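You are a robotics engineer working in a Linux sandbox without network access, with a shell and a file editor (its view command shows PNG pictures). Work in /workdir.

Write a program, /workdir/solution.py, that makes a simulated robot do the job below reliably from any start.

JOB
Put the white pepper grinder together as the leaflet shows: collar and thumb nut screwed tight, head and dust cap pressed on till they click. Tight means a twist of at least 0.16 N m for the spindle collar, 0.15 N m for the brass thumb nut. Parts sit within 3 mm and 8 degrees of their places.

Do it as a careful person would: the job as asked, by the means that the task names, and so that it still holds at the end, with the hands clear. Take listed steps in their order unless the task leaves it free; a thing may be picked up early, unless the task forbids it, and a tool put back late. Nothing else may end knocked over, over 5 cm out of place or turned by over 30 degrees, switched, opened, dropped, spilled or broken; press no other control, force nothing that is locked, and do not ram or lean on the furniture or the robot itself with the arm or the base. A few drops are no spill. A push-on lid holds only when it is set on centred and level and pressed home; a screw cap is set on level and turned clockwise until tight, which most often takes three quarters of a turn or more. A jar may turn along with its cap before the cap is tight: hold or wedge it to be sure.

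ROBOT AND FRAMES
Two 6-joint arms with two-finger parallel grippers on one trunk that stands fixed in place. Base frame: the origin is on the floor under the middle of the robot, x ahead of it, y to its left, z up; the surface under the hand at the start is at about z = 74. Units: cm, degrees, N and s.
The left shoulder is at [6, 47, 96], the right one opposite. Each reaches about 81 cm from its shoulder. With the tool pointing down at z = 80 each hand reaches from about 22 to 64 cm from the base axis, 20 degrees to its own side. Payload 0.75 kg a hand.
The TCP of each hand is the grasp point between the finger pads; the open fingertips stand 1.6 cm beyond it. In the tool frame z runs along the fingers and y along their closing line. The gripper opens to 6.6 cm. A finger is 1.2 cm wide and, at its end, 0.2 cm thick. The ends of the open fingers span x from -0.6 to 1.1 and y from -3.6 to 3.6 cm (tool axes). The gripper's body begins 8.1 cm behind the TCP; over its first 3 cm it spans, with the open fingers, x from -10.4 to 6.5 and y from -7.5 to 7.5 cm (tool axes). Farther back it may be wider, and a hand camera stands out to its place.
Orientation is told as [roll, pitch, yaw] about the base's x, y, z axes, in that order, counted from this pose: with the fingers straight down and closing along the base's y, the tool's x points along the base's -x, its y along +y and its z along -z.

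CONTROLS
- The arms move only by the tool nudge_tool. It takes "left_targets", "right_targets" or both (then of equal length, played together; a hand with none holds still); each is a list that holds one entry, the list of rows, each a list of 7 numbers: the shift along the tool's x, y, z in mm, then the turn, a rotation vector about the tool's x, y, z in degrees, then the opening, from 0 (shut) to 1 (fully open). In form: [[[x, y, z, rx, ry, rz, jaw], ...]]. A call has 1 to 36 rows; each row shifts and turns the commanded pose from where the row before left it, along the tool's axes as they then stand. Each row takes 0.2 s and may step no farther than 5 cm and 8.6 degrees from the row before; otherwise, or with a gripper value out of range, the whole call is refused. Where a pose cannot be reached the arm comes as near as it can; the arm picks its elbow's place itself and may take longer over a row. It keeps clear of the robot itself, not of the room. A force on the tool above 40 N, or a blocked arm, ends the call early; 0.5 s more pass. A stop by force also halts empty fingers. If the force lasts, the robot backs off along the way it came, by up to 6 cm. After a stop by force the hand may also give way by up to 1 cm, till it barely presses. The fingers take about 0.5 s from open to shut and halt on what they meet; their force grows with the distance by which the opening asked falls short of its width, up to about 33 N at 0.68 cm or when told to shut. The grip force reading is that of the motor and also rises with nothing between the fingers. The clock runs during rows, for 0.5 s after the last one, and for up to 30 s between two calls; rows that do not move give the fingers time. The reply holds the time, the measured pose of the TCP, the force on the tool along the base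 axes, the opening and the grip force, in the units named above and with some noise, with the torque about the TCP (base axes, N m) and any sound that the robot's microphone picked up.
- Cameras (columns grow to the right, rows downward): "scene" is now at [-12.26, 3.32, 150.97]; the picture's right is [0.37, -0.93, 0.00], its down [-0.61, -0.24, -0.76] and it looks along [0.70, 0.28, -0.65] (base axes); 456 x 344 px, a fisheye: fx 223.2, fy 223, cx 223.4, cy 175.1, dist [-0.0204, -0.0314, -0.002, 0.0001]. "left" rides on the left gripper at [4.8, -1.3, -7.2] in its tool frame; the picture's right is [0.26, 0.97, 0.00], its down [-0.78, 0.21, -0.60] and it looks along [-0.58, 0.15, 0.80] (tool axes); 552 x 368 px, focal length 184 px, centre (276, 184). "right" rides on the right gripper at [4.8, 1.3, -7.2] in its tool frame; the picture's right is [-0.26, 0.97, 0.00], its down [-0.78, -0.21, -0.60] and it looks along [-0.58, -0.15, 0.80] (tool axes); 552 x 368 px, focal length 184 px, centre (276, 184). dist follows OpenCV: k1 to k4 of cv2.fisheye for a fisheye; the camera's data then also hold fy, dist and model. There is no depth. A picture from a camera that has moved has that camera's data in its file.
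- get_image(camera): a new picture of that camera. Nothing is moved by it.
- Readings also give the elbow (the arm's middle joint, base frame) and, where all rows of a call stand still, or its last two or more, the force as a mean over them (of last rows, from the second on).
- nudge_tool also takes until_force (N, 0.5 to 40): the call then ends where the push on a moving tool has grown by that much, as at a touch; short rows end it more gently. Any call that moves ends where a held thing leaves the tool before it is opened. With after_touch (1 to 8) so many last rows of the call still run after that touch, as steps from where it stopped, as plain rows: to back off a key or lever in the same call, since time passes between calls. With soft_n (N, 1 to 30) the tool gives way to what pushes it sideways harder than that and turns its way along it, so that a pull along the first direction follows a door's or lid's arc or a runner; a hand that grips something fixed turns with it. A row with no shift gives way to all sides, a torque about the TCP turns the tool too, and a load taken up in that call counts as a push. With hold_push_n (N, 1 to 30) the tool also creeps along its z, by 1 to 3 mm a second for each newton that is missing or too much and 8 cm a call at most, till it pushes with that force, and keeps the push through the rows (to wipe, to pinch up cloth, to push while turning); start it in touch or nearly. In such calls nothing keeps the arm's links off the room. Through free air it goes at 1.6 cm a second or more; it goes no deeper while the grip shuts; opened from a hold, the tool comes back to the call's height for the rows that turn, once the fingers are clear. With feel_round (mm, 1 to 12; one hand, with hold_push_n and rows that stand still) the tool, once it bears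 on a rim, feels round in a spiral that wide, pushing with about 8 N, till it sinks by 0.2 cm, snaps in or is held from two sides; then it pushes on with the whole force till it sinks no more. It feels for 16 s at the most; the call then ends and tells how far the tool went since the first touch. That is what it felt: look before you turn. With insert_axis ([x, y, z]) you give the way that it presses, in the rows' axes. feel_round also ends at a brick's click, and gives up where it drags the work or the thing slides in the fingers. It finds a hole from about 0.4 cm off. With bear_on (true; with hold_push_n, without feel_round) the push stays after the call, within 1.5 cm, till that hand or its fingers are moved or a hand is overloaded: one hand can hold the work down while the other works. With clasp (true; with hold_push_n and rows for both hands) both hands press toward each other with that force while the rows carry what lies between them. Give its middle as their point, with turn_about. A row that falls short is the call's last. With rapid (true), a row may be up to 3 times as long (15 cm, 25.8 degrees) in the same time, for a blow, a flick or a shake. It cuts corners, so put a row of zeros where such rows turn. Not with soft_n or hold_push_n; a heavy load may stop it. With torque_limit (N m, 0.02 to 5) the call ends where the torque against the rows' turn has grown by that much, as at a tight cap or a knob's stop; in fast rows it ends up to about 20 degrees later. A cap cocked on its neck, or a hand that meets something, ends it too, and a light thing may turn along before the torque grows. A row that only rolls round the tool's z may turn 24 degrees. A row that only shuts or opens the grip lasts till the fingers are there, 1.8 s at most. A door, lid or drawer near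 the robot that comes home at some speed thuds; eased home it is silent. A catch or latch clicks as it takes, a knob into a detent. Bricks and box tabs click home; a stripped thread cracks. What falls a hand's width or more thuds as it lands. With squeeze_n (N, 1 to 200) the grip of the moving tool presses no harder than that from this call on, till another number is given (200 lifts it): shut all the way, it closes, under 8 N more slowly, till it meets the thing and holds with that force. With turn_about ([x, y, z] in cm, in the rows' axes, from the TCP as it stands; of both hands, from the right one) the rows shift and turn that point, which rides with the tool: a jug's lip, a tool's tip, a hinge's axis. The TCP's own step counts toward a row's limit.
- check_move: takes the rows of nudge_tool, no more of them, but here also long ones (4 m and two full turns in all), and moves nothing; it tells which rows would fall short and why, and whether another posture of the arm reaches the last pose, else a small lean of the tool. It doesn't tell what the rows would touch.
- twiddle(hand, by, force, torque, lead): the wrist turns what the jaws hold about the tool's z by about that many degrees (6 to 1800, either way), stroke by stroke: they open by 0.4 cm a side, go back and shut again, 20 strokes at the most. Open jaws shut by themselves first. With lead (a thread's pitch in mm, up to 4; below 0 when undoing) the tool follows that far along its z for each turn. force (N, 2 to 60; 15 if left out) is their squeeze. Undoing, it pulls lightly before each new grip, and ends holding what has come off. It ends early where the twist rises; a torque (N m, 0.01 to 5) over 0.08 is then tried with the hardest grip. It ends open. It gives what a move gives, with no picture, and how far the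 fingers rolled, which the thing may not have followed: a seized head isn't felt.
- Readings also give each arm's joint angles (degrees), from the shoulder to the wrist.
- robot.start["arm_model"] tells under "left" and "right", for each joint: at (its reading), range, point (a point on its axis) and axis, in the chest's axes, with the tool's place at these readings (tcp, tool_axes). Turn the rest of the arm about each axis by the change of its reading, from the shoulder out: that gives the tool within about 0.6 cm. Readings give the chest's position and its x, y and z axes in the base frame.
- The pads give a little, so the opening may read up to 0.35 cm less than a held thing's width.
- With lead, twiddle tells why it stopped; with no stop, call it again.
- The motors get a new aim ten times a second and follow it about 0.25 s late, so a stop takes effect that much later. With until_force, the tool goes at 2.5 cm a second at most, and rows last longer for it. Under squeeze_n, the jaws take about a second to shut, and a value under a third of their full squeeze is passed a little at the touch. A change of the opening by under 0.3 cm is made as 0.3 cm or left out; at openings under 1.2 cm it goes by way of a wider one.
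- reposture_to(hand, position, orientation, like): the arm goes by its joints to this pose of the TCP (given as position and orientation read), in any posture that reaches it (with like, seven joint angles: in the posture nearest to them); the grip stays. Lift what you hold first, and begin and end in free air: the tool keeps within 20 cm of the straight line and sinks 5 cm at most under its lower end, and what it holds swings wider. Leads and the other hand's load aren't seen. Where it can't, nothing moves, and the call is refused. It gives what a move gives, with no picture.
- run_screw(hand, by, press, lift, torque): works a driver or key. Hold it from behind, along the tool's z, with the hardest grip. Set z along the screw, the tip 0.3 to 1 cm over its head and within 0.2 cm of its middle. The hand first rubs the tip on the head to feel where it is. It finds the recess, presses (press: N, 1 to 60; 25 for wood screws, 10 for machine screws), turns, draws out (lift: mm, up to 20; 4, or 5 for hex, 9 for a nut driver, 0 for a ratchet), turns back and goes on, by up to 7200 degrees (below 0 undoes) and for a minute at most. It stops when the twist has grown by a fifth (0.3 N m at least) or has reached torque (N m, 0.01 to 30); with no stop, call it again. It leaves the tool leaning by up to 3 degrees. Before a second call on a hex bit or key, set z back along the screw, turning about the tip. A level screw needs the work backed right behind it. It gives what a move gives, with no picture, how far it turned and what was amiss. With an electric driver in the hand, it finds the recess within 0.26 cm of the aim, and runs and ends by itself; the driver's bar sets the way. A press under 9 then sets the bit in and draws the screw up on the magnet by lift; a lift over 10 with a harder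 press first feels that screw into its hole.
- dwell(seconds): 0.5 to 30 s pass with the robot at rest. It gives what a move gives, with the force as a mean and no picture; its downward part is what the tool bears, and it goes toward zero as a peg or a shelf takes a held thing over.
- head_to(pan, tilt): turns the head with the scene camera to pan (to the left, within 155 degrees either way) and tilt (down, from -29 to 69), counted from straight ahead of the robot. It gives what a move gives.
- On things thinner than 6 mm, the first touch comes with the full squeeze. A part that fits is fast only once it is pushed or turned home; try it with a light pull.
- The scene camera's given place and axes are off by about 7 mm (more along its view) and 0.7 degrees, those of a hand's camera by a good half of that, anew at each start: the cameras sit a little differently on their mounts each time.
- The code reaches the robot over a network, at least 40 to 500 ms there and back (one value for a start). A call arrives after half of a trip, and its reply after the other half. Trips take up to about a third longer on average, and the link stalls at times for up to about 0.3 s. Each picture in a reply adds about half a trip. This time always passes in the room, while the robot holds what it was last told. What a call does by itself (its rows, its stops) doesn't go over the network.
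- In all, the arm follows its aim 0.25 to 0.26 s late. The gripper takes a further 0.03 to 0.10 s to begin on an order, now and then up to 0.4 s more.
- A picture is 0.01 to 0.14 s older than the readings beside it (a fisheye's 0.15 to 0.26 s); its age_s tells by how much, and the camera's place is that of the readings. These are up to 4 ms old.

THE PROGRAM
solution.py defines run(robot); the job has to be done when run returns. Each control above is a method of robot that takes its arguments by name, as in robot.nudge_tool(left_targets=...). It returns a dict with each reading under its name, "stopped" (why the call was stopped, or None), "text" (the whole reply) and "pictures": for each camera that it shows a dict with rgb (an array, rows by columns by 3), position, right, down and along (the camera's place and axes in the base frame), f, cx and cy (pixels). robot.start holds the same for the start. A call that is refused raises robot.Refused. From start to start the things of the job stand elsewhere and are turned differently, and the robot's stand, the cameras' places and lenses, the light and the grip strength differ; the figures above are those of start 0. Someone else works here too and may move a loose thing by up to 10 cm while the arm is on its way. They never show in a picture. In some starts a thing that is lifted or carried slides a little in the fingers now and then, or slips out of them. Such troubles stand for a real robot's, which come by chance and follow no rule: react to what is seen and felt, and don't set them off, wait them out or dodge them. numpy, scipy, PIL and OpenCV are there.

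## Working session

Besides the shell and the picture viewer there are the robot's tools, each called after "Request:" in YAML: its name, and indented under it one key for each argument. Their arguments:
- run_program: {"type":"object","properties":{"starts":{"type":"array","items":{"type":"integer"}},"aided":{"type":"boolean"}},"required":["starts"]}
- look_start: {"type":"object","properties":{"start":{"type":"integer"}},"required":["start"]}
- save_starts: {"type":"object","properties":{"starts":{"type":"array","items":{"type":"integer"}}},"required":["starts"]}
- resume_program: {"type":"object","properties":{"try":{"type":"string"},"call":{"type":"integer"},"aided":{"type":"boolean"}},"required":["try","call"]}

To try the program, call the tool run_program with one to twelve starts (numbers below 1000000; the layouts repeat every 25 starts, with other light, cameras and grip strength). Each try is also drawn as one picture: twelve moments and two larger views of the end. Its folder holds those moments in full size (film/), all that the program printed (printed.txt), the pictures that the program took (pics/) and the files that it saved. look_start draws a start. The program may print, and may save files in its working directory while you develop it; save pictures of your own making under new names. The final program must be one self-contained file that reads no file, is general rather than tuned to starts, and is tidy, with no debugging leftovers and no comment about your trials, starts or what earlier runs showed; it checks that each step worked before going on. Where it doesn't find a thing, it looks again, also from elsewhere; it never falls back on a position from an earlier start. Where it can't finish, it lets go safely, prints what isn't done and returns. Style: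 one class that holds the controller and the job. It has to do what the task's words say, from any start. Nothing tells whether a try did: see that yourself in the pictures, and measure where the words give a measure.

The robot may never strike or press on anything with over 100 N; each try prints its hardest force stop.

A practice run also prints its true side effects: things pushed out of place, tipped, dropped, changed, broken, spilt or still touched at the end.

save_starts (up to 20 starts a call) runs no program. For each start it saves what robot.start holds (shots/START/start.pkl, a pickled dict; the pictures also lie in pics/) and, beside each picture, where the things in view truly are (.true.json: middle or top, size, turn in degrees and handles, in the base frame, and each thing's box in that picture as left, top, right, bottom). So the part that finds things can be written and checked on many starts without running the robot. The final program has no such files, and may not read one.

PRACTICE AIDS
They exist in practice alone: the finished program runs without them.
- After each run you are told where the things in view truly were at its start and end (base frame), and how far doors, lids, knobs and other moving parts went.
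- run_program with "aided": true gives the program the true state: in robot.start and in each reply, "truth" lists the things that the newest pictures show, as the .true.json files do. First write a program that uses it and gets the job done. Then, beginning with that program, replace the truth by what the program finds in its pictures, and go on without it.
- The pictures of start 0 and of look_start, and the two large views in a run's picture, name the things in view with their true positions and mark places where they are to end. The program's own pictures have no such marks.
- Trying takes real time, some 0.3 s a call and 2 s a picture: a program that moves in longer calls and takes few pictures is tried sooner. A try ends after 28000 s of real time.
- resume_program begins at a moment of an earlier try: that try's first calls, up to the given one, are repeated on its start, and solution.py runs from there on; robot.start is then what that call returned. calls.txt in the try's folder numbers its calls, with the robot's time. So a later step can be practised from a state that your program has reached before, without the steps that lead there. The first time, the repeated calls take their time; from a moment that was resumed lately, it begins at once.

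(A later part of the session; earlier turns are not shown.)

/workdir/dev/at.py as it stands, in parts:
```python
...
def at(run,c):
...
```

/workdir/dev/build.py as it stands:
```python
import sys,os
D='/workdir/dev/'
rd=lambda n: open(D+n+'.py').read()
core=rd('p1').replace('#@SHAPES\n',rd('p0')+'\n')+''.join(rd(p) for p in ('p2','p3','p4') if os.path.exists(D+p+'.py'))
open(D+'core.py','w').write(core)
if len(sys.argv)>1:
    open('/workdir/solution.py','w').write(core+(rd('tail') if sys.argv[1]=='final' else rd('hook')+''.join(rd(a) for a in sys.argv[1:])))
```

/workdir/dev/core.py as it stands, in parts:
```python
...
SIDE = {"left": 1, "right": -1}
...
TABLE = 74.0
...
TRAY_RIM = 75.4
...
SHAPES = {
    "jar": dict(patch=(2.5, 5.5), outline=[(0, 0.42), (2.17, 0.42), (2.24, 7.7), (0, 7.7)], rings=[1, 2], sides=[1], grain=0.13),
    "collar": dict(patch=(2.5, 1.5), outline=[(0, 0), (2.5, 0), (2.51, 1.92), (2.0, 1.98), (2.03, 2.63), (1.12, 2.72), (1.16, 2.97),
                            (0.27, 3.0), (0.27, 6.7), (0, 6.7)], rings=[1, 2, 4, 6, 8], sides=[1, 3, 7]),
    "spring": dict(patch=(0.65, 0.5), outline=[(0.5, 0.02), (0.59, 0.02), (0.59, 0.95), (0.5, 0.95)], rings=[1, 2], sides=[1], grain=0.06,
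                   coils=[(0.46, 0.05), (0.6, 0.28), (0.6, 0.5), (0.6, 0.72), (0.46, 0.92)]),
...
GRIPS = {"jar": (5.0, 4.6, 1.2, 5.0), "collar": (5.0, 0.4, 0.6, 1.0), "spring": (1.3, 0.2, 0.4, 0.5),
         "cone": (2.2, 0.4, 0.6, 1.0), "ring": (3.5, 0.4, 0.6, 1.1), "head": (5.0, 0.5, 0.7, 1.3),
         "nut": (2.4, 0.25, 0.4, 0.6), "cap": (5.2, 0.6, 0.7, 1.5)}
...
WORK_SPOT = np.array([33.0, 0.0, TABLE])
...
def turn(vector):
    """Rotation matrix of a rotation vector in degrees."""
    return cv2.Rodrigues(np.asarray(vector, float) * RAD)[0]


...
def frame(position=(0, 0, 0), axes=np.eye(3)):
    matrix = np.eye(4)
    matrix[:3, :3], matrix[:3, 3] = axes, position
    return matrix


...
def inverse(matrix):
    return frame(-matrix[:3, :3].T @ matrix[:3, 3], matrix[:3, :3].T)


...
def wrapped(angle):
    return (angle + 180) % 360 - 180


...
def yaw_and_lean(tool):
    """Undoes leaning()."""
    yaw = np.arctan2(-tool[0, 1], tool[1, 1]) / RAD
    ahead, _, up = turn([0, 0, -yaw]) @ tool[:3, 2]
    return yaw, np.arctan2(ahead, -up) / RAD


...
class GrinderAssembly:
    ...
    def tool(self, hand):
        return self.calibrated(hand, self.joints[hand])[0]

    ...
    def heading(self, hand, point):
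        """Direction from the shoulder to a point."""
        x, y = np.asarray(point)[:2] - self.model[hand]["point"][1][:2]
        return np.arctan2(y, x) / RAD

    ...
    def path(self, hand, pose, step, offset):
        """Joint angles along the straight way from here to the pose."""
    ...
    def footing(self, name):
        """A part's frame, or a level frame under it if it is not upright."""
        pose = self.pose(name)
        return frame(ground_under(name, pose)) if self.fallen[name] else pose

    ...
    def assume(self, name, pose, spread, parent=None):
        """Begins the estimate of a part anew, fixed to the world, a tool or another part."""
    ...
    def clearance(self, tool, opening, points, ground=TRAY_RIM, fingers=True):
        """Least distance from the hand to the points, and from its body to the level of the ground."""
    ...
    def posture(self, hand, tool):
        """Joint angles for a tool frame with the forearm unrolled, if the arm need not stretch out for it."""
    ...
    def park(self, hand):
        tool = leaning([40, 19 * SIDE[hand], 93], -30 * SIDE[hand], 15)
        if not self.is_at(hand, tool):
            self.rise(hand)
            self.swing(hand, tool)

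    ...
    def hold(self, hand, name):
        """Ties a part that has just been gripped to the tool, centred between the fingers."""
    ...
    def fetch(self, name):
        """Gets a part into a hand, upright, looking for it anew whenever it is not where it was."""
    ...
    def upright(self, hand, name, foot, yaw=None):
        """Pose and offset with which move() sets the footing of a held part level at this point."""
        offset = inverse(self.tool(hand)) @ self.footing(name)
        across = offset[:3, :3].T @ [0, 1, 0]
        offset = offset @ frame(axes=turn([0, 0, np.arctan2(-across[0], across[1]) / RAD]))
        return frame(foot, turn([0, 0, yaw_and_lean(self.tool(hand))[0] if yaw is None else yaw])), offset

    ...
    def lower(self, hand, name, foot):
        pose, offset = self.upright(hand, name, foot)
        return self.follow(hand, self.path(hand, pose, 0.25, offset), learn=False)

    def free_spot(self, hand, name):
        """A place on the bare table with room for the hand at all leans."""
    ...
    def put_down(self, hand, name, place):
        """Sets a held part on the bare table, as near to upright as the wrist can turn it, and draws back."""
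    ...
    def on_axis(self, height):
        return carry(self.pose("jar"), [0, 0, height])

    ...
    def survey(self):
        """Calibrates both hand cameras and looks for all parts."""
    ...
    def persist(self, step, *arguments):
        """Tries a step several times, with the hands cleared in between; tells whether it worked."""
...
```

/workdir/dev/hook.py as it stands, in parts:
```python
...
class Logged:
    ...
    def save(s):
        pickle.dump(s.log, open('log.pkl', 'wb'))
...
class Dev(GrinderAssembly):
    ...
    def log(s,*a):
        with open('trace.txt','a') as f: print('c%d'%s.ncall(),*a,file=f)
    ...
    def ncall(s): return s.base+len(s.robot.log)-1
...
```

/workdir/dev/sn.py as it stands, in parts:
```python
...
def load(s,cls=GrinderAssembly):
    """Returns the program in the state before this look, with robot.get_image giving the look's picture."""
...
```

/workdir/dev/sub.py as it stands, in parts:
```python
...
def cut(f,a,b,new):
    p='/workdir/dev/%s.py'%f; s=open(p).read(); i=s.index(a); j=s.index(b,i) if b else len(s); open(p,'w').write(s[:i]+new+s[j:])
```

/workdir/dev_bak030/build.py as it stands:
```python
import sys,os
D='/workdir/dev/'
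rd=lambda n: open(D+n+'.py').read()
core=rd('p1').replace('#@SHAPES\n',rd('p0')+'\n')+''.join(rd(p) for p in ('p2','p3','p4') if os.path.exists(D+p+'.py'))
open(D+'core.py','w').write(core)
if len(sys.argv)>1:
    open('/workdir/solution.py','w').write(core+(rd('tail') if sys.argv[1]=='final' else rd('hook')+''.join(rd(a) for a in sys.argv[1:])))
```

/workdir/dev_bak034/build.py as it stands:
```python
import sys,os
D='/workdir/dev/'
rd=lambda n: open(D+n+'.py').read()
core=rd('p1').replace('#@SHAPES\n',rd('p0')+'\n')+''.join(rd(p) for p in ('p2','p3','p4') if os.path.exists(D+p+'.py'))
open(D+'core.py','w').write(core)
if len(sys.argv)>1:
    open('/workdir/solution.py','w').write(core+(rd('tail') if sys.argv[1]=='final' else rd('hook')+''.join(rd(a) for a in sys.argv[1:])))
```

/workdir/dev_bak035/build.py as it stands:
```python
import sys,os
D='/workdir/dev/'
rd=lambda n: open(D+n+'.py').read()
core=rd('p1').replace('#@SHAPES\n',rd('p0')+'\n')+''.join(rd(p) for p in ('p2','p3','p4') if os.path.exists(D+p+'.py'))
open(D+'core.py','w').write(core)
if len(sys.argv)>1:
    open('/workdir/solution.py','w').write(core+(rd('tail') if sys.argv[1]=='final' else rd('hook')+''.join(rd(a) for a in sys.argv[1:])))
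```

```bash
cd /workdir && cat dev/at.py dev/gt.py dev/sub.py; for s in 250 251 254 255; do echo == $s; grep -n "TROUBLE\|take\|grip " runs/038_start$s/trace.txt | head -14; done
```

```text
from sn import *
def at(run,c):
    last=None; white=None; rims=np.zeros(PLAN.shape[:2],bool)
    for s in snaps(run):
        if s['call']<=c:
            last=s
            if s['seek'] or s['by']=='inspect':
                g=load(s); g.rims=rims; white=white or g.white; g.white=white; g.map_rims(g.picture(s['hand']))
    g=load(last); g.rims=rims; g.white=white; L=pickle.load(open('/workdir/runs/'+run+'/log.pkl','rb'))
    o=[e[2] for e in L[:c+1] if 'left_position' in e[2]][-1]; g.reading=o
    for h in HANDS: g.joints[h]=g.read_joints(h,g.read_pose(h))
    return g,L
from at import *
def table(g,hand,name):
    obstacles = g.obstacles(name); own=g.surface([name]); ground = TRAY_RIM if lowest(name, g.pose(name)) > TABLE + 0.2 else TABLE
    R=[]
    for cost, swing, yaw, lean in g.grip_options(hand, name):
        tool = g.grip_frame(name, yaw, lean); way = [g.before_grip(name, tool, d) for d in (0, 2, 4, 7, 10)]
        a = min(g.clearance(pose, g.open_for(name), obstacles, ground) for pose in way); b=g.clearance(tool, GRIPS[name][0], obstacles, ground); c=g.clearance(tool, 0, own, ground, fingers=False) + 0.5
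        room=min(a,b,c); P=[g.posture(hand,p) for p in (way[0],way[-1])]
        R.append((cost - 2 * min(room, 1.2) - 6 * min(room, 0.3),cost,yaw,lean,a,b,c,P[0],P[1] is not None))
    for r in sorted(R,key=lambda r:r[0])[:14]: print(hand,np.array(r[:7]),r[7] is not None and r[7].round(),r[8])
if __name__=='__main__':
  g,L=at('036_start225',172); print(g.pose('nut')[:3,3])
  c=PLAN[g.rims]-g.pose('nut')[:2,3]; c=c[np.linalg.norm(c,axis=1)<3]@turn([0,0,13])[:2,:2]; print(c[:,1].min(),c[:,1].max(),len(c))
  table(g,'right','nut')
  print()
  for run,c,n in (('036_start229',209,'cone'),):
    g,L=at(run,c); g.assume(n,resting(n,[55.5,11.2,74.4],73,90),[0]*6); print(run,waist(n,g.pose(n)),tilt_and_yaw(g.pose(n)),n in g.unsure); table(g,'left',n)
def sub(f,a,b,n=1):
    p='/workdir/dev/%s.py'%f; s=open(p).read(); assert s.count(a)>=1,(f,a); open(p,'w').write(s.replace(a,b) if n==0 else s.replace(a,b,n))
def cut(f,a,b,new):
    p='/workdir/dev/%s.py'%f; s=open(p).read(); i=s.index(a); j=s.index(b,i) if b else len(s); open(p,'w').write(s[:i]+new+s[j:])
== 250
14:c12 grip ('right', 'jar') [45.28 45.    6.6 ]
15:c13 grip ('right', 'jar') [45.28 45.    6.6 ]
17:c16 grip ('right', 'jar') [45.25 45.    6.6 ]
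21:c23 take right jar True 4.84 25.4 [47.77 -5.36 74.02] (array([47.6, -5.7, 74. ]), 0)
26:c42 grip ('right', 'nut') [16.57 20.    4.  ]
27:c42 grip ('right', 'nut') [16.57 20.    4.  ]
29:c44 grip ('right', 'nut') [16.59 20.    4.  ]
33:c51 take right nut True 2.35 25.1 [ 60.34 -30.84  74.42] (array([ 60.3, -30.9,  74.4]), 0)
37:c59 grip ('right', 'nut') [-59.28 -38.     4.  ]
39:c65 grip ('right', 'nut') [-59.25 -38.     4.  ]
40:c65 grip ('right', 'nut') [-59.25 -38.     4.  ]
42:c67 grip ('right', 'nut') [-59.27 -38.     4.  ]
46:c75 take right nut True 2.33 25.0 [ 56.33 -32.83  75.9 ] (array([ 56.3, -32.9,  74.4]), 180)
47:c77 TROUBLE in fetch ('nut',)
== 251
15:c12 grip ('left', 'jar') [-42.22  45.     6.6 ]
16:c13 grip ('left', 'jar') [-42.22  45.     6.6 ]
18:c16 grip ('left', 'jar') [-41.68  45.     6.6 ]
22:c26 take left jar True 4.84 32.8 [52.72  5.62 74.01] (array([52.9,  5.4, 74. ]), 0)
27:c44 grip ('right', 'nut') [19.36 20.    4.  ]
28:c44 grip ('right', 'nut') [19.36 20.    4.  ]
30:c46 grip ('right', 'nut') [19.31 20.    4.  ]
34:c53 take right nut True 2.2 33.1 [ 55.54 -29.57  74.39] (array([ 55.3, -29.8,  74.4]), 0)
38:c61 grip ('right', 'nut') [18.6  0.   4. ]
40:c67 grip ('right', 'nut') [-71.47 -38.     4.  ]
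41:c67 grip ('right', 'nut') [-71.47 -38.     4.  ]
43:c69 grip ('right', 'nut') [-71.46 -38.     4.  ]
47:c76 take right nut True 2.3 32.6 [ 55.2  -30.49  75.92] (array([ 55. , -30.7,  74.4]), 180)
48:c78 TROUBLE in fetch ('nut',)
== 254
15:c12 grip ('right', 'jar') [41.23 45.    6.6 ]
16:c13 grip ('right', 'jar') [41.23 45.    6.6 ]
18:c15 grip ('right', 'jar') [40.98 45.    6.6 ]
22:c22 take right jar True 4.85 33.0 [54.44 -4.69 74.02] (array([54.5, -4.6, 74. ]), 0)
27:c41 grip ('right', 'nut') [15.84 20.    4.  ]
28:c41 grip ('right', 'nut') [15.84 20.    4.  ]
30:c43 grip ('right', 'nut') [15.82 20.    4.  ]
34:c50 take right nut True 2.33 32.6 [ 55.6  -32.93  74.41] (array([ 55.6, -33. ,  74.4]), 0)
38:c58 grip ('right', 'nut') None
39:c58 grip ('left', 'nut') None
42:c64 grip ('right', 'nut') [97.9 20.   4. ]
43:c64 grip ('right', 'nut') [97.9 20.   4. ]
45:c66 grip ('right', 'nut') [97.85 20.    4.  ]
49:c73 take right nut True 2.33 33.6 [ 51.05 -40.81  74.  ] (array([ 50.9, -40.9,  74. ]), 0)
== 255
26:c27 grip ('left', 'jar') [-45.36  45.     6.6 ]
27:c28 grip ('left', 'jar') [-45.36  45.     6.6 ]
29:c31 grip ('left', 'jar') [-45.22  45.     6.6 ]
33:c41 take left jar True 4.9 32.8 [49.62  3.44 74.01] (array([48.8,  2.8, 74.1]), 0)
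38:c58 grip ('right', 'nut') [17.8 20.   4. ]
39:c58 grip ('right', 'nut') [17.8 20.   4. ]
41:c60 grip ('right', 'nut') [17.81 20.    4.  ]
45:c67 take right nut True 2.35 33.0 [ 58.38 -30.26  74.39] (array([ 58. , -30.4,  74.4]), 0)
49:c75 grip ('right', 'nut') [-76.21 -20.     4.  ]
51:c81 grip ('right', 'nut') [-76.47 -20.     4.  ]
52:c81 grip ('right', 'nut') [-76.47 -20.     4.  ]
54:c83 grip ('right', 'nut') [-76.47 -20.     4.  ]
58:c92 take right nut True 2.38 32.7 [ 56.48 -36.56  75.22] (array([ 56.2, -37.6,  73.7]), 90)
60:c106 grip ('right', 'nut') [46.17 20.    4.  ]
```

```bash
cd /workdir && cat runs/038_start254/printed.txt | head -30; grep -n "TROUBLE\|take\|DEMO\|inspect\|EVENT" runs/038_start254/trace.txt | cut -c1-220 | tail -22; cat dev/jl.py
```

```text
nut rest z74.0 t0 estTrue t0 ok 56 17
nut rest z73.9 t90 estTrue t90 ok 94 51
nut rest z73.9 t90 estTrue t89 ok 165 47
spring rest z74.4 t180 estTrue t0 ok 234 18
the right hand cannot reach [ 46. -19.  77.]
  at c296
the right hand cannot reach [ 46. -19.  77.]
  at c300
the right hand cannot reach [ 45. -19.  77.]
  at c304
the right hand cannot reach [ 45. -19.  77.]
  at c308
the right hand cannot reach [ 45. -19.  77.]
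  at c312
cap rest z73.7 t27 estTrue t26 FAILED 276 39
cap failed AssertionError() 315
the right hand cannot reach [ 45. -20.  77.]
  at c319
the nut is nowhere to be seen
  at c396
the nut is nowhere to be seen
  at c474
the nut is nowhere to be seen
  at c552
the job has taken too long
  at c556
the job has taken too long
  at c559
nut failed Trouble('the job has taken too long') 562
116:c212 take right nut True 2.18 33.2 [ 33.19 -18.23  74.01] (array([ 33.1, -18. ,  74. ]), 0)
118:c219 === DEMO spring
126:c228 take left spring True 1.11 32.9 [51.12 23.58 74.4 ] (array([51.3, 23.6, 74.4]), 0)
132:c243 inspect left spring True views 3 tilt 0 yaw -61 [55.76 11.84 74.9 ] clar [0.1  0.19 0.13] merits [4.4 2.6 0.9 0.8 1.6 1.9 2.9 2.5 0.8 1.1 1.4 1.6 3. ] TRUE (array([55.9, 11.9, 74.4]), 180, -66.0, 75.4)
141:c252 take left spring True 1.15 33.4 [55.85 11.96 74.39] (array([56. , 12. , 74.4]), 178)
143:c259 === DEMO cap
151:c269 take right cap True 5.07 32.7 [ 58.61 -23.6   74.35] (array([ 58.4, -23.8,  74.4]), 0)
156:c285 inspect right cap True views 3 tilt 27 yaw 102 [ 45.74 -19.09  76.42] clar [0.72 0.65 0.67] merits [ 4.   2.9  1.3  1.5  2.1  2.2  2.7  3.3  1.8  1.7  1.6  2.   2.5  1.7  4.4  7.2 13.9 23.6 23.5 25.3 23.4 11.7 1
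165:c294 take right cap True 5.07 32.6 [ 45.88 -19.76  75.1 ] (array([ 45.5, -19. ,  73.7]), 27)
166:c296 TROUBLE in fetch ('cap',)
167:c300 TROUBLE in fetch ('cap',)
168:c304 TROUBLE in fetch ('cap',)
169:c308 TROUBLE in fetch ('cap',)
170:c312 TROUBLE in fetch ('cap',)
171:c319 TROUBLE in let_go ('right',)
172:c319 === DEMO nut
175:c321 take left nut False 6.55 0.0 [ 55.4  -33.04  74.4 ] (array([ 55. , -33.2,  74.4]), 0)
260:c396 TROUBLE in fetch ('nut',)
345:c474 TROUBLE in fetch ('nut',)
430:c552 TROUBLE in fetch ('nut',)
431:c556 TROUBLE in fetch ('nut',)
432:c559 TROUBLE in fetch ('nut',)
import pickle,sys,numpy as np
np.set_printoptions(precision=1,suppress=True,linewidth=200)
L=pickle.load(open('/workdir/runs/%s/log.pkl'%sys.argv[1],'rb')); h=sys.argv[2]; base=int(sys.argv[5]) if len(sys.argv)>5 else 0
for i in range(int(sys.argv[3]),int(sys.argv[4])+1):
    n,k,o=L[i-base]
    if h+'_targets' in k: print(i,len(k[h+'_targets'][0]),np.array(o[h+'_position']),np.array(o[h+'_orientation']),'q',np.array(o[h+'_joint angles'])[[0,1,3,4,5,6]],'F',np.array(o[h+'_force']),'T',o[h+'_torque'][2],'w',o[h+'_grip_width'],o['stopped'] or '')
```

```bash
cd /workdir && python dev/jl.py 038_start254 right 286 300; grep -n "c28[5-9] \|c29[0-5] " runs/038_start254/trace.txt | cut -c1-150; python - <<'E'
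import pickle,numpy as np
L=pickle.load(open('/workdir/runs/038_start254/log.pkl','rb'))
print(L[0][2]['arm_model']['right']['range'])
E
```

```text
286 17 [ 45.6 -18.7  87.1] [  3.3  39.4 104. ] q [ 47.4  49.7  56.4 -30.4  99.6 -53.7] F [-14.4 -16.4   0.8] T 0.09 w 6.55 
288 5 [ 45.6 -18.7  83.5] [  3.   39.9 103.7] q [ 47.4  52.9  57.7 -30.4  96.  -51.1] F [2.4 1.7 3.3] T -0.11 w 6.55 
290 6 [ 45.7 -18.9  80.2] [  2.8  39.9 103.2] q [ 47.2  56.1  58.1 -30.3  92.9 -49.1] F [1.9 3.8 3.7] T -0.08 w 6.55 
292 9 [ 45.6 -18.8  77.4] [  2.8  40.1 103. ] q [ 47.4  59.4  57.3 -30.2  91.1 -47.6] F [-12.5 -13.7   4.8] T -0.04 w 6.55 
294 3 [ 45.7 -18.7  77.4] [  2.7  40.1 102.9] q [ 47.4  59.6  56.8 -30.3  91.2 -47.6] F [-13.4 -15.5   5.5] T 0.14 w 5.07 
295 7 [ 45.6 -18.7  79.7] [  3.1  40.4 103. ] q [ 47.4  57.3  56.9 -30.3  93.7 -48.7] F [14.3 15.3 -6.8] T 0.08 w 5.07 
296 3 [ 45.6 -18.7  80. ] [  3.3  40.2 103.4] q [ 47.5  56.8  57.3 -30.2  93.6 -49.1] F [10.4 11.3 -6.9] T -0.05 w 5.07 
300 3 [ 45.4 -18.8  80.1] [  3.8  40.3 103.6] q [ 47.5  56.7  57.4 -30.1  93.9 -49.3] F [ 8.2  9.7 -7.9] T 0.13 w 5.07 
156:c285 inspect right cap True views 3 tilt 27 yaw 102 [ 45.74 -19.09  76.42] clar [0.72 0.65 0.67] merits [ 4.   2.9  1.3  1.5  2.1  2.2  2.7  3.3  
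158:c285 grip ('right', 'cap') [101.8 -38.    6.6]
159:c285 grip ('right', 'cap') [101.8 -38.    6.6]
160:c287 look right v71 cap 0.72/3/0.90 head 0.68/1/0.74 nut 0.83/0/0.77 jar 0.45/1/0.00
161:c287 grip ('right', 'cap') [101.13 -38.     6.6 ]
162:c289 look right v72 cap 0.88/1/0.91 head 0.66/1/0.74 nut 0.85/0/0.78
163:c291 look right v73 cap 0.85/0/0.86 head 0.59/0/0.78 nut 0.76/0/0.78
164:c293 look right v74 cap 0.84/0/0.92 head 0.53/5/0.80
165:c294 take right cap True 5.07 32.6 [ 45.88 -19.76  75.1 ] (array([ 45.5, -19. ,  73.7]), 27)
[[-175.0, 175.0], [-104.0, 70.0], [0.0, 0.0], [2.0, 178.0], [-175.0, 175.0], [-105.0, 126.0], [-175.0, 175.0]]
```

```bash
cd /workdir && cat > /tmp/e.py <<'E'
from sub import sub,cut
cut('p3','    def transport(','    def lower(','''    def route(self, hand, name, goal, height):
        """Corners (x, y, z, yaw) of a held part's way: the hand swings in line with the arm as soon as it can."""
        start = self.footing(name)[:3, 3]
        swing = wrapped(yaw_and_lean(self.tool(hand))[0] - self.heading(hand, start))
        corners = [(start, swing)]
        if name != "jar" and abs(swing) > 12:
            for place in np.linspace(start, goal, 12):
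                foot, offset = self.upright(hand, name, [*place[:2], height], self.heading(hand, place))
                if self.posture(hand, foot @ inverse(offset)) is not None:
                    break
            corners += [(place, 0)] if np.allclose(place, start) else [(place, swing), (place, 0)]
        corners.append((goal, swing if name == "jar" else 0))
        return np.array([[*place[:2], height, self.heading(hand, place) + angle] for place, angle in corners])

    def transport(self, hand, name, goal):
        """Lifts a part as high as the things on the way demand, and carries it."""
        obstacles, to_tool = self.obstacles(name), inverse(self.upright(hand, name, goal)[1])
        for height in np.arange(TABLE + 1.6 if name == "jar" else TRAY_RIM + 1.3, 93, 1.0):
            corners = self.route(hand, name, goal, height)
            way = np.vstack([np.linspace(*leg, 12)[1:] for leg in zip(corners, corners[1:])])
            tools = [frame(foot, turn([0, 0, yaw])) @ to_tool for *foot, yaw in way]
            room = min(self.clearance(tool, GRIPS[name][0], obstacles) for tool in tools)
            tall = obstacles[obstacles[:, 2] > height - 1.1]
            apart = np.linalg.norm(tall[:, None, :2] - way[:, :2], axis=2)
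            if room > 1 and (apart > SHAPES[name]["patch"][0] + 1.5).all():
                break
        self.bring(hand, name, corners[0, :3], step=0.6, within=0.4)
        for *foot, yaw in corners[1:]:
            self.bring(hand, name, foot, yaw, step=1.0)

''')
E
PYTHONPATH=$PYTHONPATH:/workdir/dev python /tmp/e.py && python dev/build.py x36 && cat dev/sn.py && cat > /tmp/t.py <<'E'
from at import *
import time
for run,c,h,n in (('038_start250',75,'right','nut'),('038_start251',76,'right','nut'),('038_start254',294,'right','cap'),('038_start255',92,'right','nut')):
    g,L=at(run,c); g.hold(h,n); sp=g.free_spot(h,n)
    def bring(hand,name,foot,yaw=None,step=1.5,within=None):
        pose,off=g.upright(hand,name,foot,yaw); P=g.path(hand,pose,step,off); g.joints[hand]=P[-1]; print('  ',np.round(foot,1),yaw and round(yaw),P[-1].round())
    g.bring=bring; t=time.time(); print(run,sp); g.transport(h,n,sp); print(round(time.time()-t,2))
E
PYTHONPATH=$PYTHONPATH:/workdir/dev python /tmp/t.py
```

```text
from off import *
import glob
cv2.setNumThreads(1)
_g=None
def snaps(run):
    run='/workdir/runs/'+run
    if os.path.exists(run+'/snaps.pkl'):
        for v,s in enumerate(pickle.load(open(run+'/snaps.pkl','rb'))): s['v']=v; s['run']=run; yield s
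        return
    f=open(run+'/snaps.bin','rb')
    try:
        while 1: s=pickle.load(f); s['run']=run; yield s
    except EOFError: pass
def load(s,cls=GrinderAssembly):
    """Returns the program in the state before this look, with robot.get_image giving the look's picture."""
    global _g
    f=Fake()
    if _g is None:
        f.start=pickle.load(open('/workdir/runs/030_start131/log.pkl','rb'))[0][2]; _g=GrinderAssembly(f).__dict__
    g=cls.__new__(cls); g.__dict__.update(pickle.loads(pickle.dumps({k:v for k,v in _g.items() if k not in('robot','solid')}))); g.solid=_g['solid']
    g.__dict__.update(pickle.loads(s['state'])); g.robot=f
    for n in g.parent: g.fallen.setdefault(n,g.pose(n)[2,2]<.7)
    rgb=cv2.imdecode(s['png'],1) if 'png' in s else cv2.imread(s['file'])[...,::-1]
    f.next={'pictures':{s['hand']:dict(s['shot'],rgb=rgb)}}
    return g
def true(s,n):
    for k,t in s['truth'].items():
        if NAMES.get(k)==n: return t
def crop(g,v,n,pose=None,r=None,size=200,edges=True):
    pose=g.pose(n) if pose is None else pose; cam=inverse(g.camera(v['hand'])[0]); c=carry(cam,waist(n,pose)); u=project(v,c)[0]
    r=r or (SHAPES[n]['patch'][0]*1.5+.6+(n=='collar')*2.5); sc=size/2/(r*v['f']/c[2])
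    M=np.array([[-sc,0,size/2+sc*u[0]],[0,-sc,size/2+sc*u[1]]]); im=cv2.warpAffine(np.clip(v['rgb']*1.2,0,255).astype('u1')[...,::-1],M,(size,size),flags=cv2.INTER_CUBIC)
    if edges:
        X,_=g.edges(v,n,pose)
        if len(X):
            for p in project(v,carry(cam@pose,X))[0]@M[:,:2].T+M[:,2]:
                if 0<=p.min() and p.max()<size-1: im[int(p[1]+.5),int(p[0]+.5)]=(0,255,255)
    return im
038_start250 [ 33. -19.  74.]
   [ 56.3 -32.8  77.7] None [ 3. 61. 49. 32. 91. 56.]
   [ 45.7 -26.6  77.7] -48 [12. 45. 80. 32. 78. 46.]
   [ 45.7 -26.6  77.7] 27 [ 27.  63.  44.  -0. 111.  -0.]
   [ 33.  -19.   77.7] 46 [46. 50. 72. -0. 97. -0.]
1.34
038_start251 [ 33. -19.  74.]
   [ 55.2 -30.5  77.7] None [ 4. 53. 64. 38. 79. 60.]
   [ 45.1 -25.3  77.7] -61 [12. 42. 89. 39. 71. 50.]
   [ 45.1 -25.3  77.7] 29 [ 29.  65.  41.  -1. 115.  -2.]
   [ 33.  -19.   77.7] 46 [ 46.  50.  71.  -1. 100.  -2.]
1.43
038_start254 [ 33. -19.  74.]
   [ 45.8 -19.1  76.7] None [ 47.  57.  57. -30.  94. -49.]
   [ 41.1 -19.   76.7] 104 [ 52.  49.  72. -30.  87. -44.]
   [ 41.1 -19.   76.7] 39 [ 38.  65.  41.  -1. 115.  -2.]
   [ 33.  -19.   76.7] 46 [ 46.  50.  71.  -1. 100.  -2.]
0.59
038_start255 [ 33. -19.  74.]
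   [ 56.6 -37.2  76.7] None [ 3. 47. 72. 20. 68. 73.]
   [ 56.6 -37.2  76.7] 11 [11. 64. 37. -2. 99.  4.]
   [ 33.  -19.   76.7] 46 [47. 37. 92. -2. 72.  4.]
0.34
```

```bash
cd /workdir && cat > dev/x37.py <<'E'
import zlib
class X(Dev):
    """Puts the jar off its place while the program believes it is there."""
    def shove(s):
        obstacles=s.obstacles('jar')
        while 1:
            a=s.rng.uniform(0,6.283); p=WORK_SPOT+s.rng.choice([1.5,3,5,7,9.5,9.5])*np.array([np.cos(a),np.sin(a),0])
            if np.linalg.norm(obstacles[:,:2]-p[:2],axis=1).min()>3.3: break
        h=s.fetch('jar'); s.put_down(h,'jar',p); s.park(h)
        s.assume('jar',frame(WORK_SPOT),[.05,.05,.02,.1,.1,0]); return p
def run(robot):
    r = Logged(robot); g = X(r)
    g.rng=np.random.default_rng(zlib.crc32(np.asarray(r.start['pictures']['left']['rgb']).tobytes()))
    try:
        g.survey(); g.persist(g.fit,'jar'); g.done.append('jar')
        for n in list(SHAPES)[1:]:
            shoved=None
            if n=='collar' or g.rng.random()<.5:
                early=g.rng.random()<.4
                if early:
                    h=g.fetch(n); g.transport(h,n,g.on_axis(17)+[8,11*SIDE[h],0]); g.bring(h,n,g.on_axis(17)+[8,11*SIDE[h],0])
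                shoved=g.shove(); g.log('=== SHOVED',shoved,early)
            c0=g.ncall(); ok=g.persist(g.fit,n); print(n,shoved,shoved is not None and early,ok,c0,g.ncall()-c0)
            if not ok: break
            g.done.append(n)
    finally:
        r.log=[(n,k,{a:b for a,b in o.items() if a!='pictures'} if i>40 else o) for i,(n,k,o) in enumerate(r.log)]; r.save()
        print(*getattr(g,'notes',[]))
E
python dev/build.py x37
```

```text
(no output)
```

Request:
run_program:
  starts: [258,259,260,261,262,275]
  aided: true

```text
start 258: the program ran to its end; ended at 1602 s after 656 calls; force stops 0; side effects: grinder cone is still touched; picture: runs/039_start258/film.png
truly, at the start (base frame, cm): white pepper jar middle [57.3, -2.9, 78.8], turned -79.0 degrees; coil spring middle [52.8, 35.3, 74.9], turned 76.0 degrees; cone burr middle [60.5, 33.4, 75.2], turned 76.0 degrees; ring burr middle [58.5, 25.1, 75.5], turned 76.0 degrees; spindle collar middle [50.7, 27.0, 77.7], turned 76.0 degrees; grinder head middle [50.6, -17.0, 76.2], turned 93.0 degrees; brass thumb nut middle [55.0, -25.3, 75.1], turned 93.0 degrees; dust cap middle [59.1, -16.5, 75.9], turned 93.0 degrees; teal tray middle [55.6, 30.0, 74.7], turned -104.0 degrees; purple tray middle [54.8, -20.8, 74.7], turned -87.0 degrees
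truly, at the end (base frame, cm): white pepper jar middle [28.2, -7.7, 76.5], turned -105.0 degrees; cone burr middle [40.1, 19.0, 92.2], turned 61.0 degrees; ring burr middle [58.5, 25.1, 75.5], turned 76.0 degrees; spindle collar middle [21.6, -5.8, 76.5], turned 74.0 degrees; grinder head middle [50.6, -17.0, 76.2], turned 93.0 degrees; brass thumb nut middle [55.0, -25.3, 75.1], turned 93.0 degrees; dust cap middle [59.1, -16.5, 75.9], turned 93.0 degrees; purple tray middle [54.8, -20.8, 74.7], turned -87.0 degrees; teal tray middle [55.6, 30.0, 74.7], turned -104.0 degrees; leaflet middle [81.7, 4.5, 87.3], turned -93.0 degrees
the jar is not where it was
  at c76
collar [42.    3.05 74.  ] False True 71 164
spring None False True 235 44
the jar is not where it was
  at c328
the jar is nowhere to be seen
  at c411
the jar is nowhere to be seen
  at c491
the jar is nowhere to be seen
  at c571
the jar is nowhere to be seen
  at c652
cone [31.19 -9.33 74.  ] False False 308 348
collar:0.62

start 259: the program ran to its end; ended at 1786 s after 839 calls; force stops 0; side effects: grinder head is still touched; picture: runs/039_start259/film.png
truly, at the start (base frame, cm): white pepper jar middle [57.1, -0.7, 78.8], turned -96.0 degrees; cone burr middle [62.0, 36.8, 75.2], turned 65.0 degrees; ring burr middle [58.3, 29.1, 75.5], turned 65.0 degrees; spindle collar middle [51.1, 32.6, 77.7], turned 65.0 degrees; grinder head middle [52.0, -12.9, 76.2], turned 92.0 degrees; brass thumb nut middle [56.4, -21.2, 75.1], turned 92.0 degrees; dust cap middle [60.5, -12.5, 75.9], turned 92.0 degrees; purple tray middle [56.2, -16.7, 74.7], turned -88.0 degrees; teal tray middle [56.4, 34.5, 74.7], turned -115.0 degrees
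truly, at the end (base frame, cm): white pepper jar middle [29.0, -2.1, 78.8], turned -83.0 degrees; ring burr middle [29.0, -2.1, 86.2], turned 18.0 degrees; spindle collar middle [29.0, -2.1, 85.7], turned 31.0 degrees; grinder head middle [39.7, -19.5, 90.1], turned 86.0 degrees; dust cap middle [60.5, -12.5, 75.9], turned 92.0 degrees; purple tray middle [56.2, -16.7, 74.7], turned -88.0 degrees; teal tray middle [56.4, 34.5, 74.7], turned -115.0 degrees; leaflet middle [81.9, 6.2, 87.3], turned -88.0 degrees
collar [31.79  0.88 74.  ] True True 90 139
spring [36.09  3.93 74.  ] False True 261 66
cone None False True 327 67
ring [35.09  2.15 74.  ] False True 421 38
the jar is not where it was
  at c512
the jar is nowhere to be seen
  at c595
the jar is nowhere to be seen
  at c675
the jar is nowhere to be seen
  at c755
the jar is nowhere to be seen
  at c835
head [28.52 -2.22 74.  ] True False 500 339
collar:0.28

start 260: the program ran to its end; ended at 1922 s after 793 calls; force stops 0; side effects: grinder ring is still touched; picture: runs/039_start260/film.png
truly, at the start (base frame, cm): white pepper jar middle [61.0, 8.2, 78.8], turned 67.0 degrees; coil spring middle [52.7, 36.4, 74.9], turned 82.0 degrees; cone burr middle [60.6, 35.3, 75.2], turned 82.0 degrees; ring burr middle [59.4, 26.9, 75.5], turned 82.0 degrees; spindle collar middle [51.5, 28.0, 77.7], turned 82.0 degrees; grinder head middle [52.3, -9.6, 76.2], turned 73.0 degrees; brass thumb nut middle [53.7, -18.9, 75.1], turned 73.0 degrees; dust cap middle [60.5, -12.1, 75.9], turned 73.0 degrees; purple tray middle [55.0, -14.6, 74.7], turned -107.0 degrees; teal tray middle [56.0, 31.4, 74.7], turned -98.0 degrees
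truly, at the end (base frame, cm): white pepper jar middle [23.3, -2.6, 78.8], turned 53.0 degrees; ring burr middle [40.4, 17.8, 92.2], turned 70.0 degrees; spindle collar middle [23.3, -2.6, 85.7], turned 55.0 degrees; grinder head middle [52.3, -9.6, 76.2], turned 73.0 degrees; brass thumb nut middle [53.7, -18.9, 75.1], turned 73.0 degrees; dust cap middle [60.5, -12.1, 75.9], turned 73.0 degrees; purple tray middle [55.0, -14.6, 74.7], turned -107.0 degrees; teal tray middle [56.0, 31.4, 74.7], turned -98.0 degrees; leaflet middle [81.3, 7.9, 87.3], turned -88.0 degrees
the collar does not go on
  at c172
collar [28.86 -2.8  74.  ] True True 87 249
spring None False True 336 45
cone None False True 381 38
the jar is not where it was
  at c467
the jar is nowhere to be seen
  at c548
the jar is nowhere to be seen
  at c628
the jar is nowhere to be seen
  at c708
the jar is nowhere to be seen
  at c789
ring [23.64 -1.6  74.  ] True False 462 331
collar:0.29

start 261: the program ran to its end; ended at 3186 s after 1307 calls; force stops 0; side effects: none; picture: runs/039_start261/film.png
truly, at the start (base frame, cm): white pepper jar middle [58.5, 12.7, 78.8], turned 124.0 degrees; coil spring middle [55.0, 38.8, 74.9], turned 68.0 degrees; cone burr middle [62.4, 35.8, 75.2], turned 68.0 degrees; ring burr middle [59.3, 27.9, 75.5], turned 68.0 degrees; spindle collar middle [51.8, 30.9, 77.7], turned 68.0 degrees; grinder head middle [52.0, -13.4, 76.2], turned 96.0 degrees; brass thumb nut middle [56.9, -21.5, 75.1], turned 96.0 degrees; dust cap middle [60.5, -12.6, 75.9], turned 96.0 degrees; purple tray middle [56.4, -17.0, 74.7], turned -84.0 degrees
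truly, at the end (base frame, cm): white pepper jar middle [36.9, 6.4, 76.5], turned 153.0 degrees; spindle collar middle [33.3, -0.4, 77.3], turned 42.0 degrees; grinder head middle [52.0, -13.4, 76.2], turned 96.0 degrees; brass thumb nut middle [56.9, -21.5, 75.1], turned 96.0 degrees; dust cap middle [60.5, -12.6, 75.9], turned 96.0 degrees; purple tray middle [56.4, -17.0, 74.7], turned -84.0 degrees; teal tray middle [57.0, 33.1, 74.7], turned -112.0 degrees; leaflet middle [82.3, 9.7, 87.3], turned -90.0 degrees
the collar is not on the grinder
  at c114
the jar is not where it was
  at c220
the jar is not where it was
  at c258
the jar cannot be picked up
  at c780
the jar cannot be picked up
  at c1302
collar [30.76 -9.23 74.  ] False False 69 1238

start 262: the program crashed; ended at 794 s after 387 calls; force stops 0; side effects: grinder cone is still touched; picture: runs/039_start262/film.png
truly, at the start (base frame, cm): white pepper jar middle [62.0, 6.7, 78.8], turned 139.0 degrees; coil spring middle [51.8, 28.9, 74.9], turned 88.0 degrees; cone burr middle [59.8, 28.7, 75.2], turned 88.0 degrees; ring burr middle [59.5, 20.2, 75.5], turned 88.0 degrees; spindle collar middle [51.5, 20.4, 77.7], turned 88.0 degrees; grinder head middle [51.6, -23.2, 76.2], turned 91.0 degrees; brass thumb nut middle [55.8, -31.6, 75.1], turned 91.0 degrees; dust cap middle [60.1, -23.0, 75.9], turned 91.0 degrees; teal tray middle [55.7, 24.3, 74.7], turned -92.0 degrees
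truly, at the end (base frame, cm): white pepper jar middle [29.6, -4.5, 78.8], turned 118.0 degrees; cone burr middle [39.2, 18.5, 92.2], turned 82.0 degrees; ring burr middle [59.5, 20.2, 75.5], turned 88.0 degrees; spindle collar middle [29.6, -4.5, 85.7], turned 62.0 degrees; grinder head middle [51.6, -23.2, 76.2], turned 91.0 degrees; brass thumb nut middle [55.8, -31.6, 75.1], turned 91.0 degrees; dust cap middle [60.1, -23.0, 75.9], turned 91.0 degrees; teal tray middle [55.7, 24.3, 74.7], turned -92.0 degrees
collar [30.13 -0.88 74.  ] True True 81 125
spring [30.25 -4.17 74.  ] True True 253 33
collar:0.28
Traceback (most recent call last):
  File "solution.py", line 1895, in run
    shoved=g.shove(); g.log('=== SHOVED',shoved,early)
  File "solution.py", line 1882, in shove
    h=s.fetch('jar'); s.put_down(h,'jar',p); s.park(h)
  File "solution.py", line 1300, in fetch
    raise Trouble(f"the {name} is nowhere to be seen")
<run_path>.Trouble: the jar is nowhere to be seen

start 275: the program ran to its end; ended at 1296 s after 587 calls; force stops 0; side effects: grinder ring is still touched; picture: runs/039_start275/film.png
truly, at the start (base frame, cm): white pepper jar middle [47.6, -5.7, 78.8], turned 24.0 degrees; coil spring middle [54.1, 26.9, 74.9], turned 74.0 degrees; cone burr middle [61.8, 24.7, 75.2], turned 74.0 degrees; ring burr middle [59.4, 16.5, 75.5], turned 74.0 degrees; spindle collar middle [51.8, 18.7, 77.7], turned 74.0 degrees; grinder head middle [54.3, -23.6, 76.2], turned 105.0 degrees; brass thumb nut middle [60.3, -30.8, 75.1], turned 105.0 degrees; dust cap middle [62.5, -21.4, 75.9], turned 105.0 degrees; teal tray middle [56.7, 21.4, 74.7], turned -106.0 degrees; purple tray middle [59.2, -26.4, 74.7], turned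 -75.0 degrees
truly, at the end (base frame, cm): white pepper jar middle [39.1, -3.6, 78.8], turned 37.0 degrees; coil spring middle [39.1, -3.7, 85.9], turned 42.0 degrees; cone burr middle [39.1, -3.6, 87.2], turned 40.0 degrees; ring burr middle [38.9, 19.7, 90.8], turned 73.0 degrees; spindle collar middle [39.1, -3.6, 85.7], turned 44.0 degrees; grinder head middle [54.3, -23.6, 76.2], turned 105.0 degrees; brass thumb nut middle [60.3, -30.8, 75.1], turned 105.0 degrees; dust cap middle [62.5, -21.4, 75.9], turned 105.0 degrees; teal tray middle [56.7, 21.4, 74.7], turned -106.0 degrees; purple tray middle [59.2, -26.4, 74.7], turned -75.0 degrees
the jar is not where it was
  at c86
collar [37.95  4.95 74.  ] True True 81 144
spring None False True 225 46
cone None False True 271 36
the jar is not where it was
  at c360
the jar is nowhere to be seen
  at c441
the right arm is blocked
  at c473
the right arm is blocked
  at c542
the right arm is blocked
  at c573
ring [39.16 -3.32 74.  ] False False 339 238
collar:0.46
```

```bash
cd /workdir && grep -l "jar is not where" runs/0[12]*/printed.txt runs/03[0-5]*/printed.txt 2>/dev/null; cat > /tmp/t.py <<'E'
import pickle,glob,numpy as np,os
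for f in sorted(glob.glob('/workdir/runs/0[23]*/log.pkl')):
    run=f.split('/')[-2]
    if not 20<=int(run[:3])<=35: continue
    try: L=pickle.load(open(f,'rb'))
    except Exception: continue
    last={}; 
    for i,(n,k,o) in enumerate(L):
        if 'left_position' in o: R=o
        for t in o.get('truth') or []:
            nm=t['name']; p=np.array(t['centre'])
            if nm=='white pepper jar':
                if nm in last:
                    q,j,Rj=last[nm]; d=np.linalg.norm((p-q)[:2])
                    held=any(np.linalg.norm(np.array(r[h+'_position'])-c)<5 and r[h+'_grip_width']<5.3 for h in('left','right') for r,c in((R,p),(Rj,q)))
                    if d>1.5 and not held: print(run,j,i,q,p,round(d,1),R['time'])
                last[nm]=(p,i,R)
E
python /tmp/t.py
```

```text
runs/028_start103/printed.txt
runs/028_start105/printed.txt
runs/028_start107/printed.txt
runs/028_start108/printed.txt
runs/028_start109/printed.txt
runs/028_start111/printed.txt
runs/035_start201/printed.txt
028_start100 13 14 [47.6 -5.7 78.8] [44.  -9.6 78.8] 5.3 33.0
028_start102 334 335 [33.5 -0.9 78.9] [34.4  0.7 84.6] 1.8 758.2
028_start102 475 476 [33.8  5.  83.8] [ 39.4 -18.6  87.2] 24.3 1026.9
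028_start104 15 16 [54.6 -4.8 78.8] [ 55.9 -12.9  78.8] 8.2 39.4
028_start107 649 650 [34.  -0.2 78.8] [35.7  5.2 76.5] 5.7 1208.2
028_start107 654 655 [35.8  5.2 76.5] [38.8  8.1 76.5] 4.2 1222.3
028_start108 51 52 [33.2  0.9 78.8] [34.  -5.7 78.8] 6.6 106.8
028_start109 55 56 [33.6  0.8 78.8] [25.7 -1.  78.8] 8.1 105.5
035_start201 65 66 [33.3 -0.3 78.8] [29.1 -4.1 78.8] 5.7 120.0
035_start201 66 67 [29.1 -4.1 78.8] [26.2 -6.6 78.8] 3.8 121.2
035_start209 18 19 [57.1 -0.7 78.8] [64.8 -2.2 78.8] 7.8 49.4
```

View /workdir/runs/039_start258/film.png

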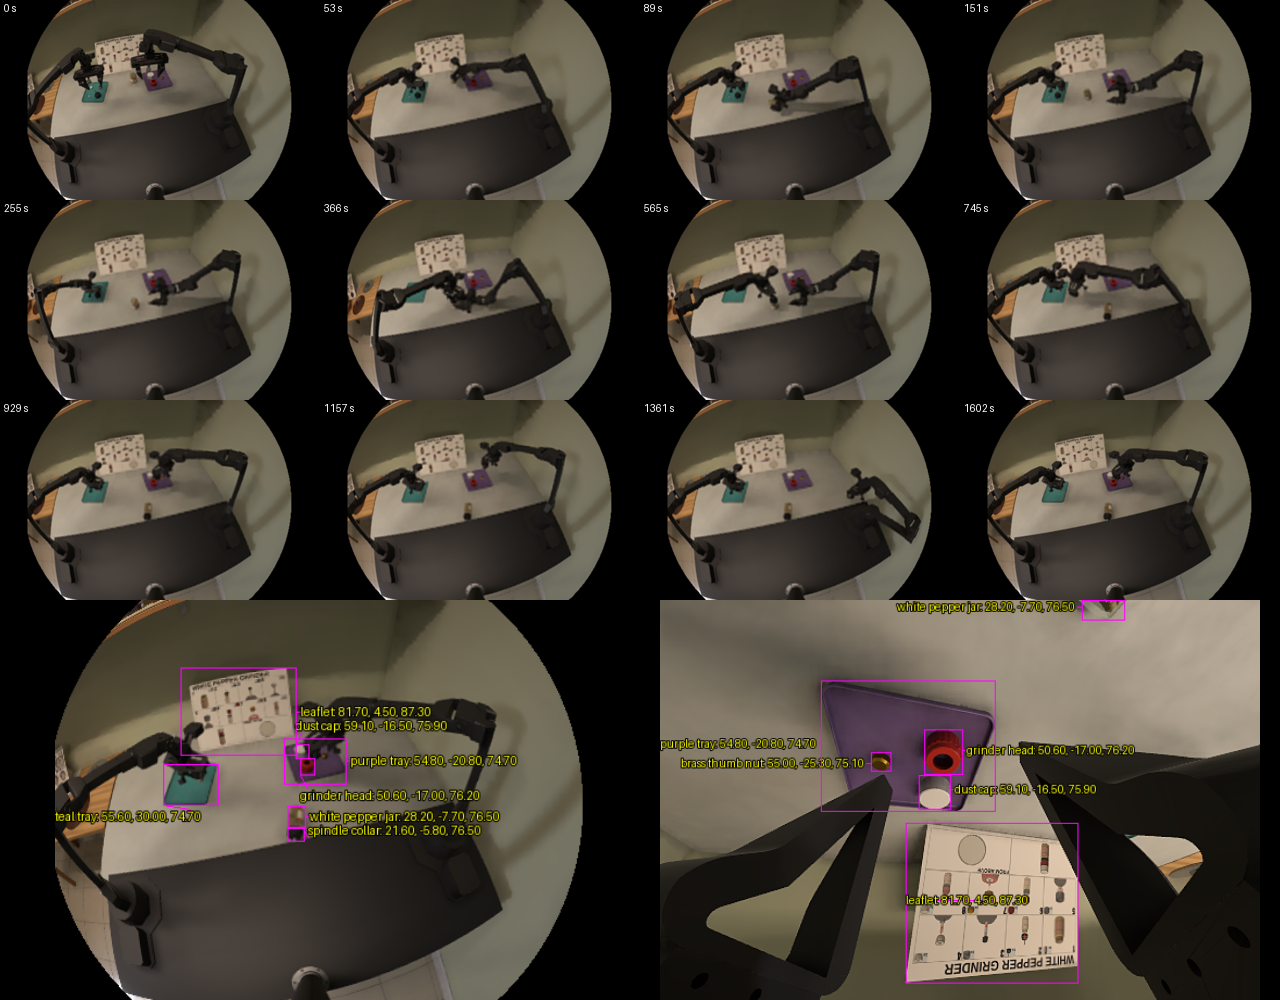

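```bash
cd /workdir && awk '/SHOVED/{f=1} f' runs/039_start261/trace.txt | head -48 | cut -c1-200
```

```text
c69 === SHOVED [30.76 -9.23 74.  ] False
c69 === FIT collar
c69 grip ('left', 'collar') [-34.33  20.     6.6 ]
c72 look right v16 jar 0.17/2/0.00
c72 grip ('left', 'collar') [-34.17  20.     6.6 ]
c72 grip ('left', 'collar') [-34.17  20.     6.6 ]
c74 look left v17 collar 0.55/1/0.56 ring 0.80/0/0.75 cone 0.84/0/0.70 spring 0.47/1/0.36
c74 grip ('left', 'collar') [-34.14  20.     6.6 ]
c76 look left v18 collar 0.57/0/0.57 ring 0.80/1/0.77 spring 0.42/1/0.42
c78 look left v19 collar 0.57/0/0.59 ring 0.68/1/0.69 spring 0.44/0/0.48
c81 look left v20 collar 0.48/2/0.51 ring 0.71/0/0.58 spring 0.55/2/0.42
c82 take left collar True 4.86 30.9 [51.81 31.29 74.43] (array([52. , 31. , 74.5]), 0)
c86 look right v21 head 0.49/2/0.50 collar 0.44/1/0.23 !jar 0.13/2/0.00
c87 look right v22 head 0.52/0/0.51 !collar 0.43/0/0.14 jar 0.15/2/0.00
c89 look left v23 collar 0.46/0/0.59 ring 0.85/0/0.82 !jar 0.04/4/0.00
c91 look right v24 collar 0.64/1/0.51 head 0.50/0/0.50 jar 0.14/0/0.00
c92 look left v25 collar 0.49/0/0.58 head 0.61/2/0.59 !jar 0.00/0/0.00
c93 look right v26 collar 0.59/1/0.50 head 0.51/0/0.52 jar 0.16/0/0.00
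c98 look left v27 collar 0.50/0/0.57 head 0.59/0/0.56 !jar 0.00/0/0.00
c99 look right v28 collar 0.50/1/0.46 head 0.53/0/0.53 jar 0.16/0/0.00
c99 aligned collar [-0.02 -0.   10.18] (array([ 2.4,  9.3, 10.2]), 0, 'jar', array([31.1, -9.1, 74. ]), 0)
c100 lower collar to 8.95 [ 0.02 -0.1   9.04] [1.2, -3.0, 4.2]
c102 EVENT nudge_tool ['left_targets'] ['heard: thud'] [0.5, 2.0, -1.6] [0.0, -0.2, 0.9]
c104 look left v29 !collar 0.06/1/0.02
c105 look right v30 !collar 0.28/6/0.02 head 0.50/1/0.53 jar 0.17/0/0.00
c107 look left v31 !collar 0.05/1/-0.02
c108 look right v32 !collar 0.27/13/0.08 head 0.51/0/0.51 jar 0.16/0/0.00
c110 look left v33 !collar 0.18/22/0.34
c111 look right v34 !collar 0.29/3/0.10 head 0.47/1/0.49 jar 0.16/0/0.00
c113 look left v35 !collar 0.56/22/0.63
c114 look right v36 !collar 0.39/7/0.35 head 0.48/0/0.51 jar 0.17/0/0.00
c114 sits collar None (8.28, 9.1) [ 5.  5. -0.] tilt 0 (array([2.4, 9.2, 0. ]), 0, 'jar', array([31.1, -9.1, 74. ]), 0)
c114 TROUBLE in fit ('collar',)
c122 === FIT collar
c124 spot collar 0.00 False (array([33.5,  0.1, 74. ]), 0)
c124 look left v37 !jar 0.01/0/0.00
c126 spot collar 0.00 False (array([33.5,  0.1, 74. ]), 0)
c126 look left v38 ring 0.80/0/0.73 cone 0.80/0/0.62 spring 0.49/0/0.22
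c129 spot collar 0.00 False (array([33.5,  0.1, 74. ]), 0)
c129 look right v39 nut 0.78/0/0.64 head 0.68/1/0.76 cap 0.76/0/0.69
c132 spot collar 0.00 False (array([33.5,  0.1, 74. ]), 0)
c132 look left v40 ring 0.85/0/0.83
c135 spot collar 0.05 [ 52.44 -13.07  74.4 ] (array([33.5,  0.1, 74. ]), 0)
c135 look right v41 head 0.63/1/0.67 nut 0.74/0/0.69 cap 0.87/0/0.85
c138 spot collar 0.00 False (array([33.5,  0.1, 74. ]), 0)
c138 look left v42 ring 0.77/0/0.71 cone 0.79/0/0.70 spring 0.43/1/0.49
c141 spot collar 0.05 [ 53.05 -27.4   77.09] (array([33.5,  0.1, 74. ]), 0)
c141 look right v43 nut 0.73/1/0.64 head 0.71/1/0.78 cap 0.72/0/0.81
```

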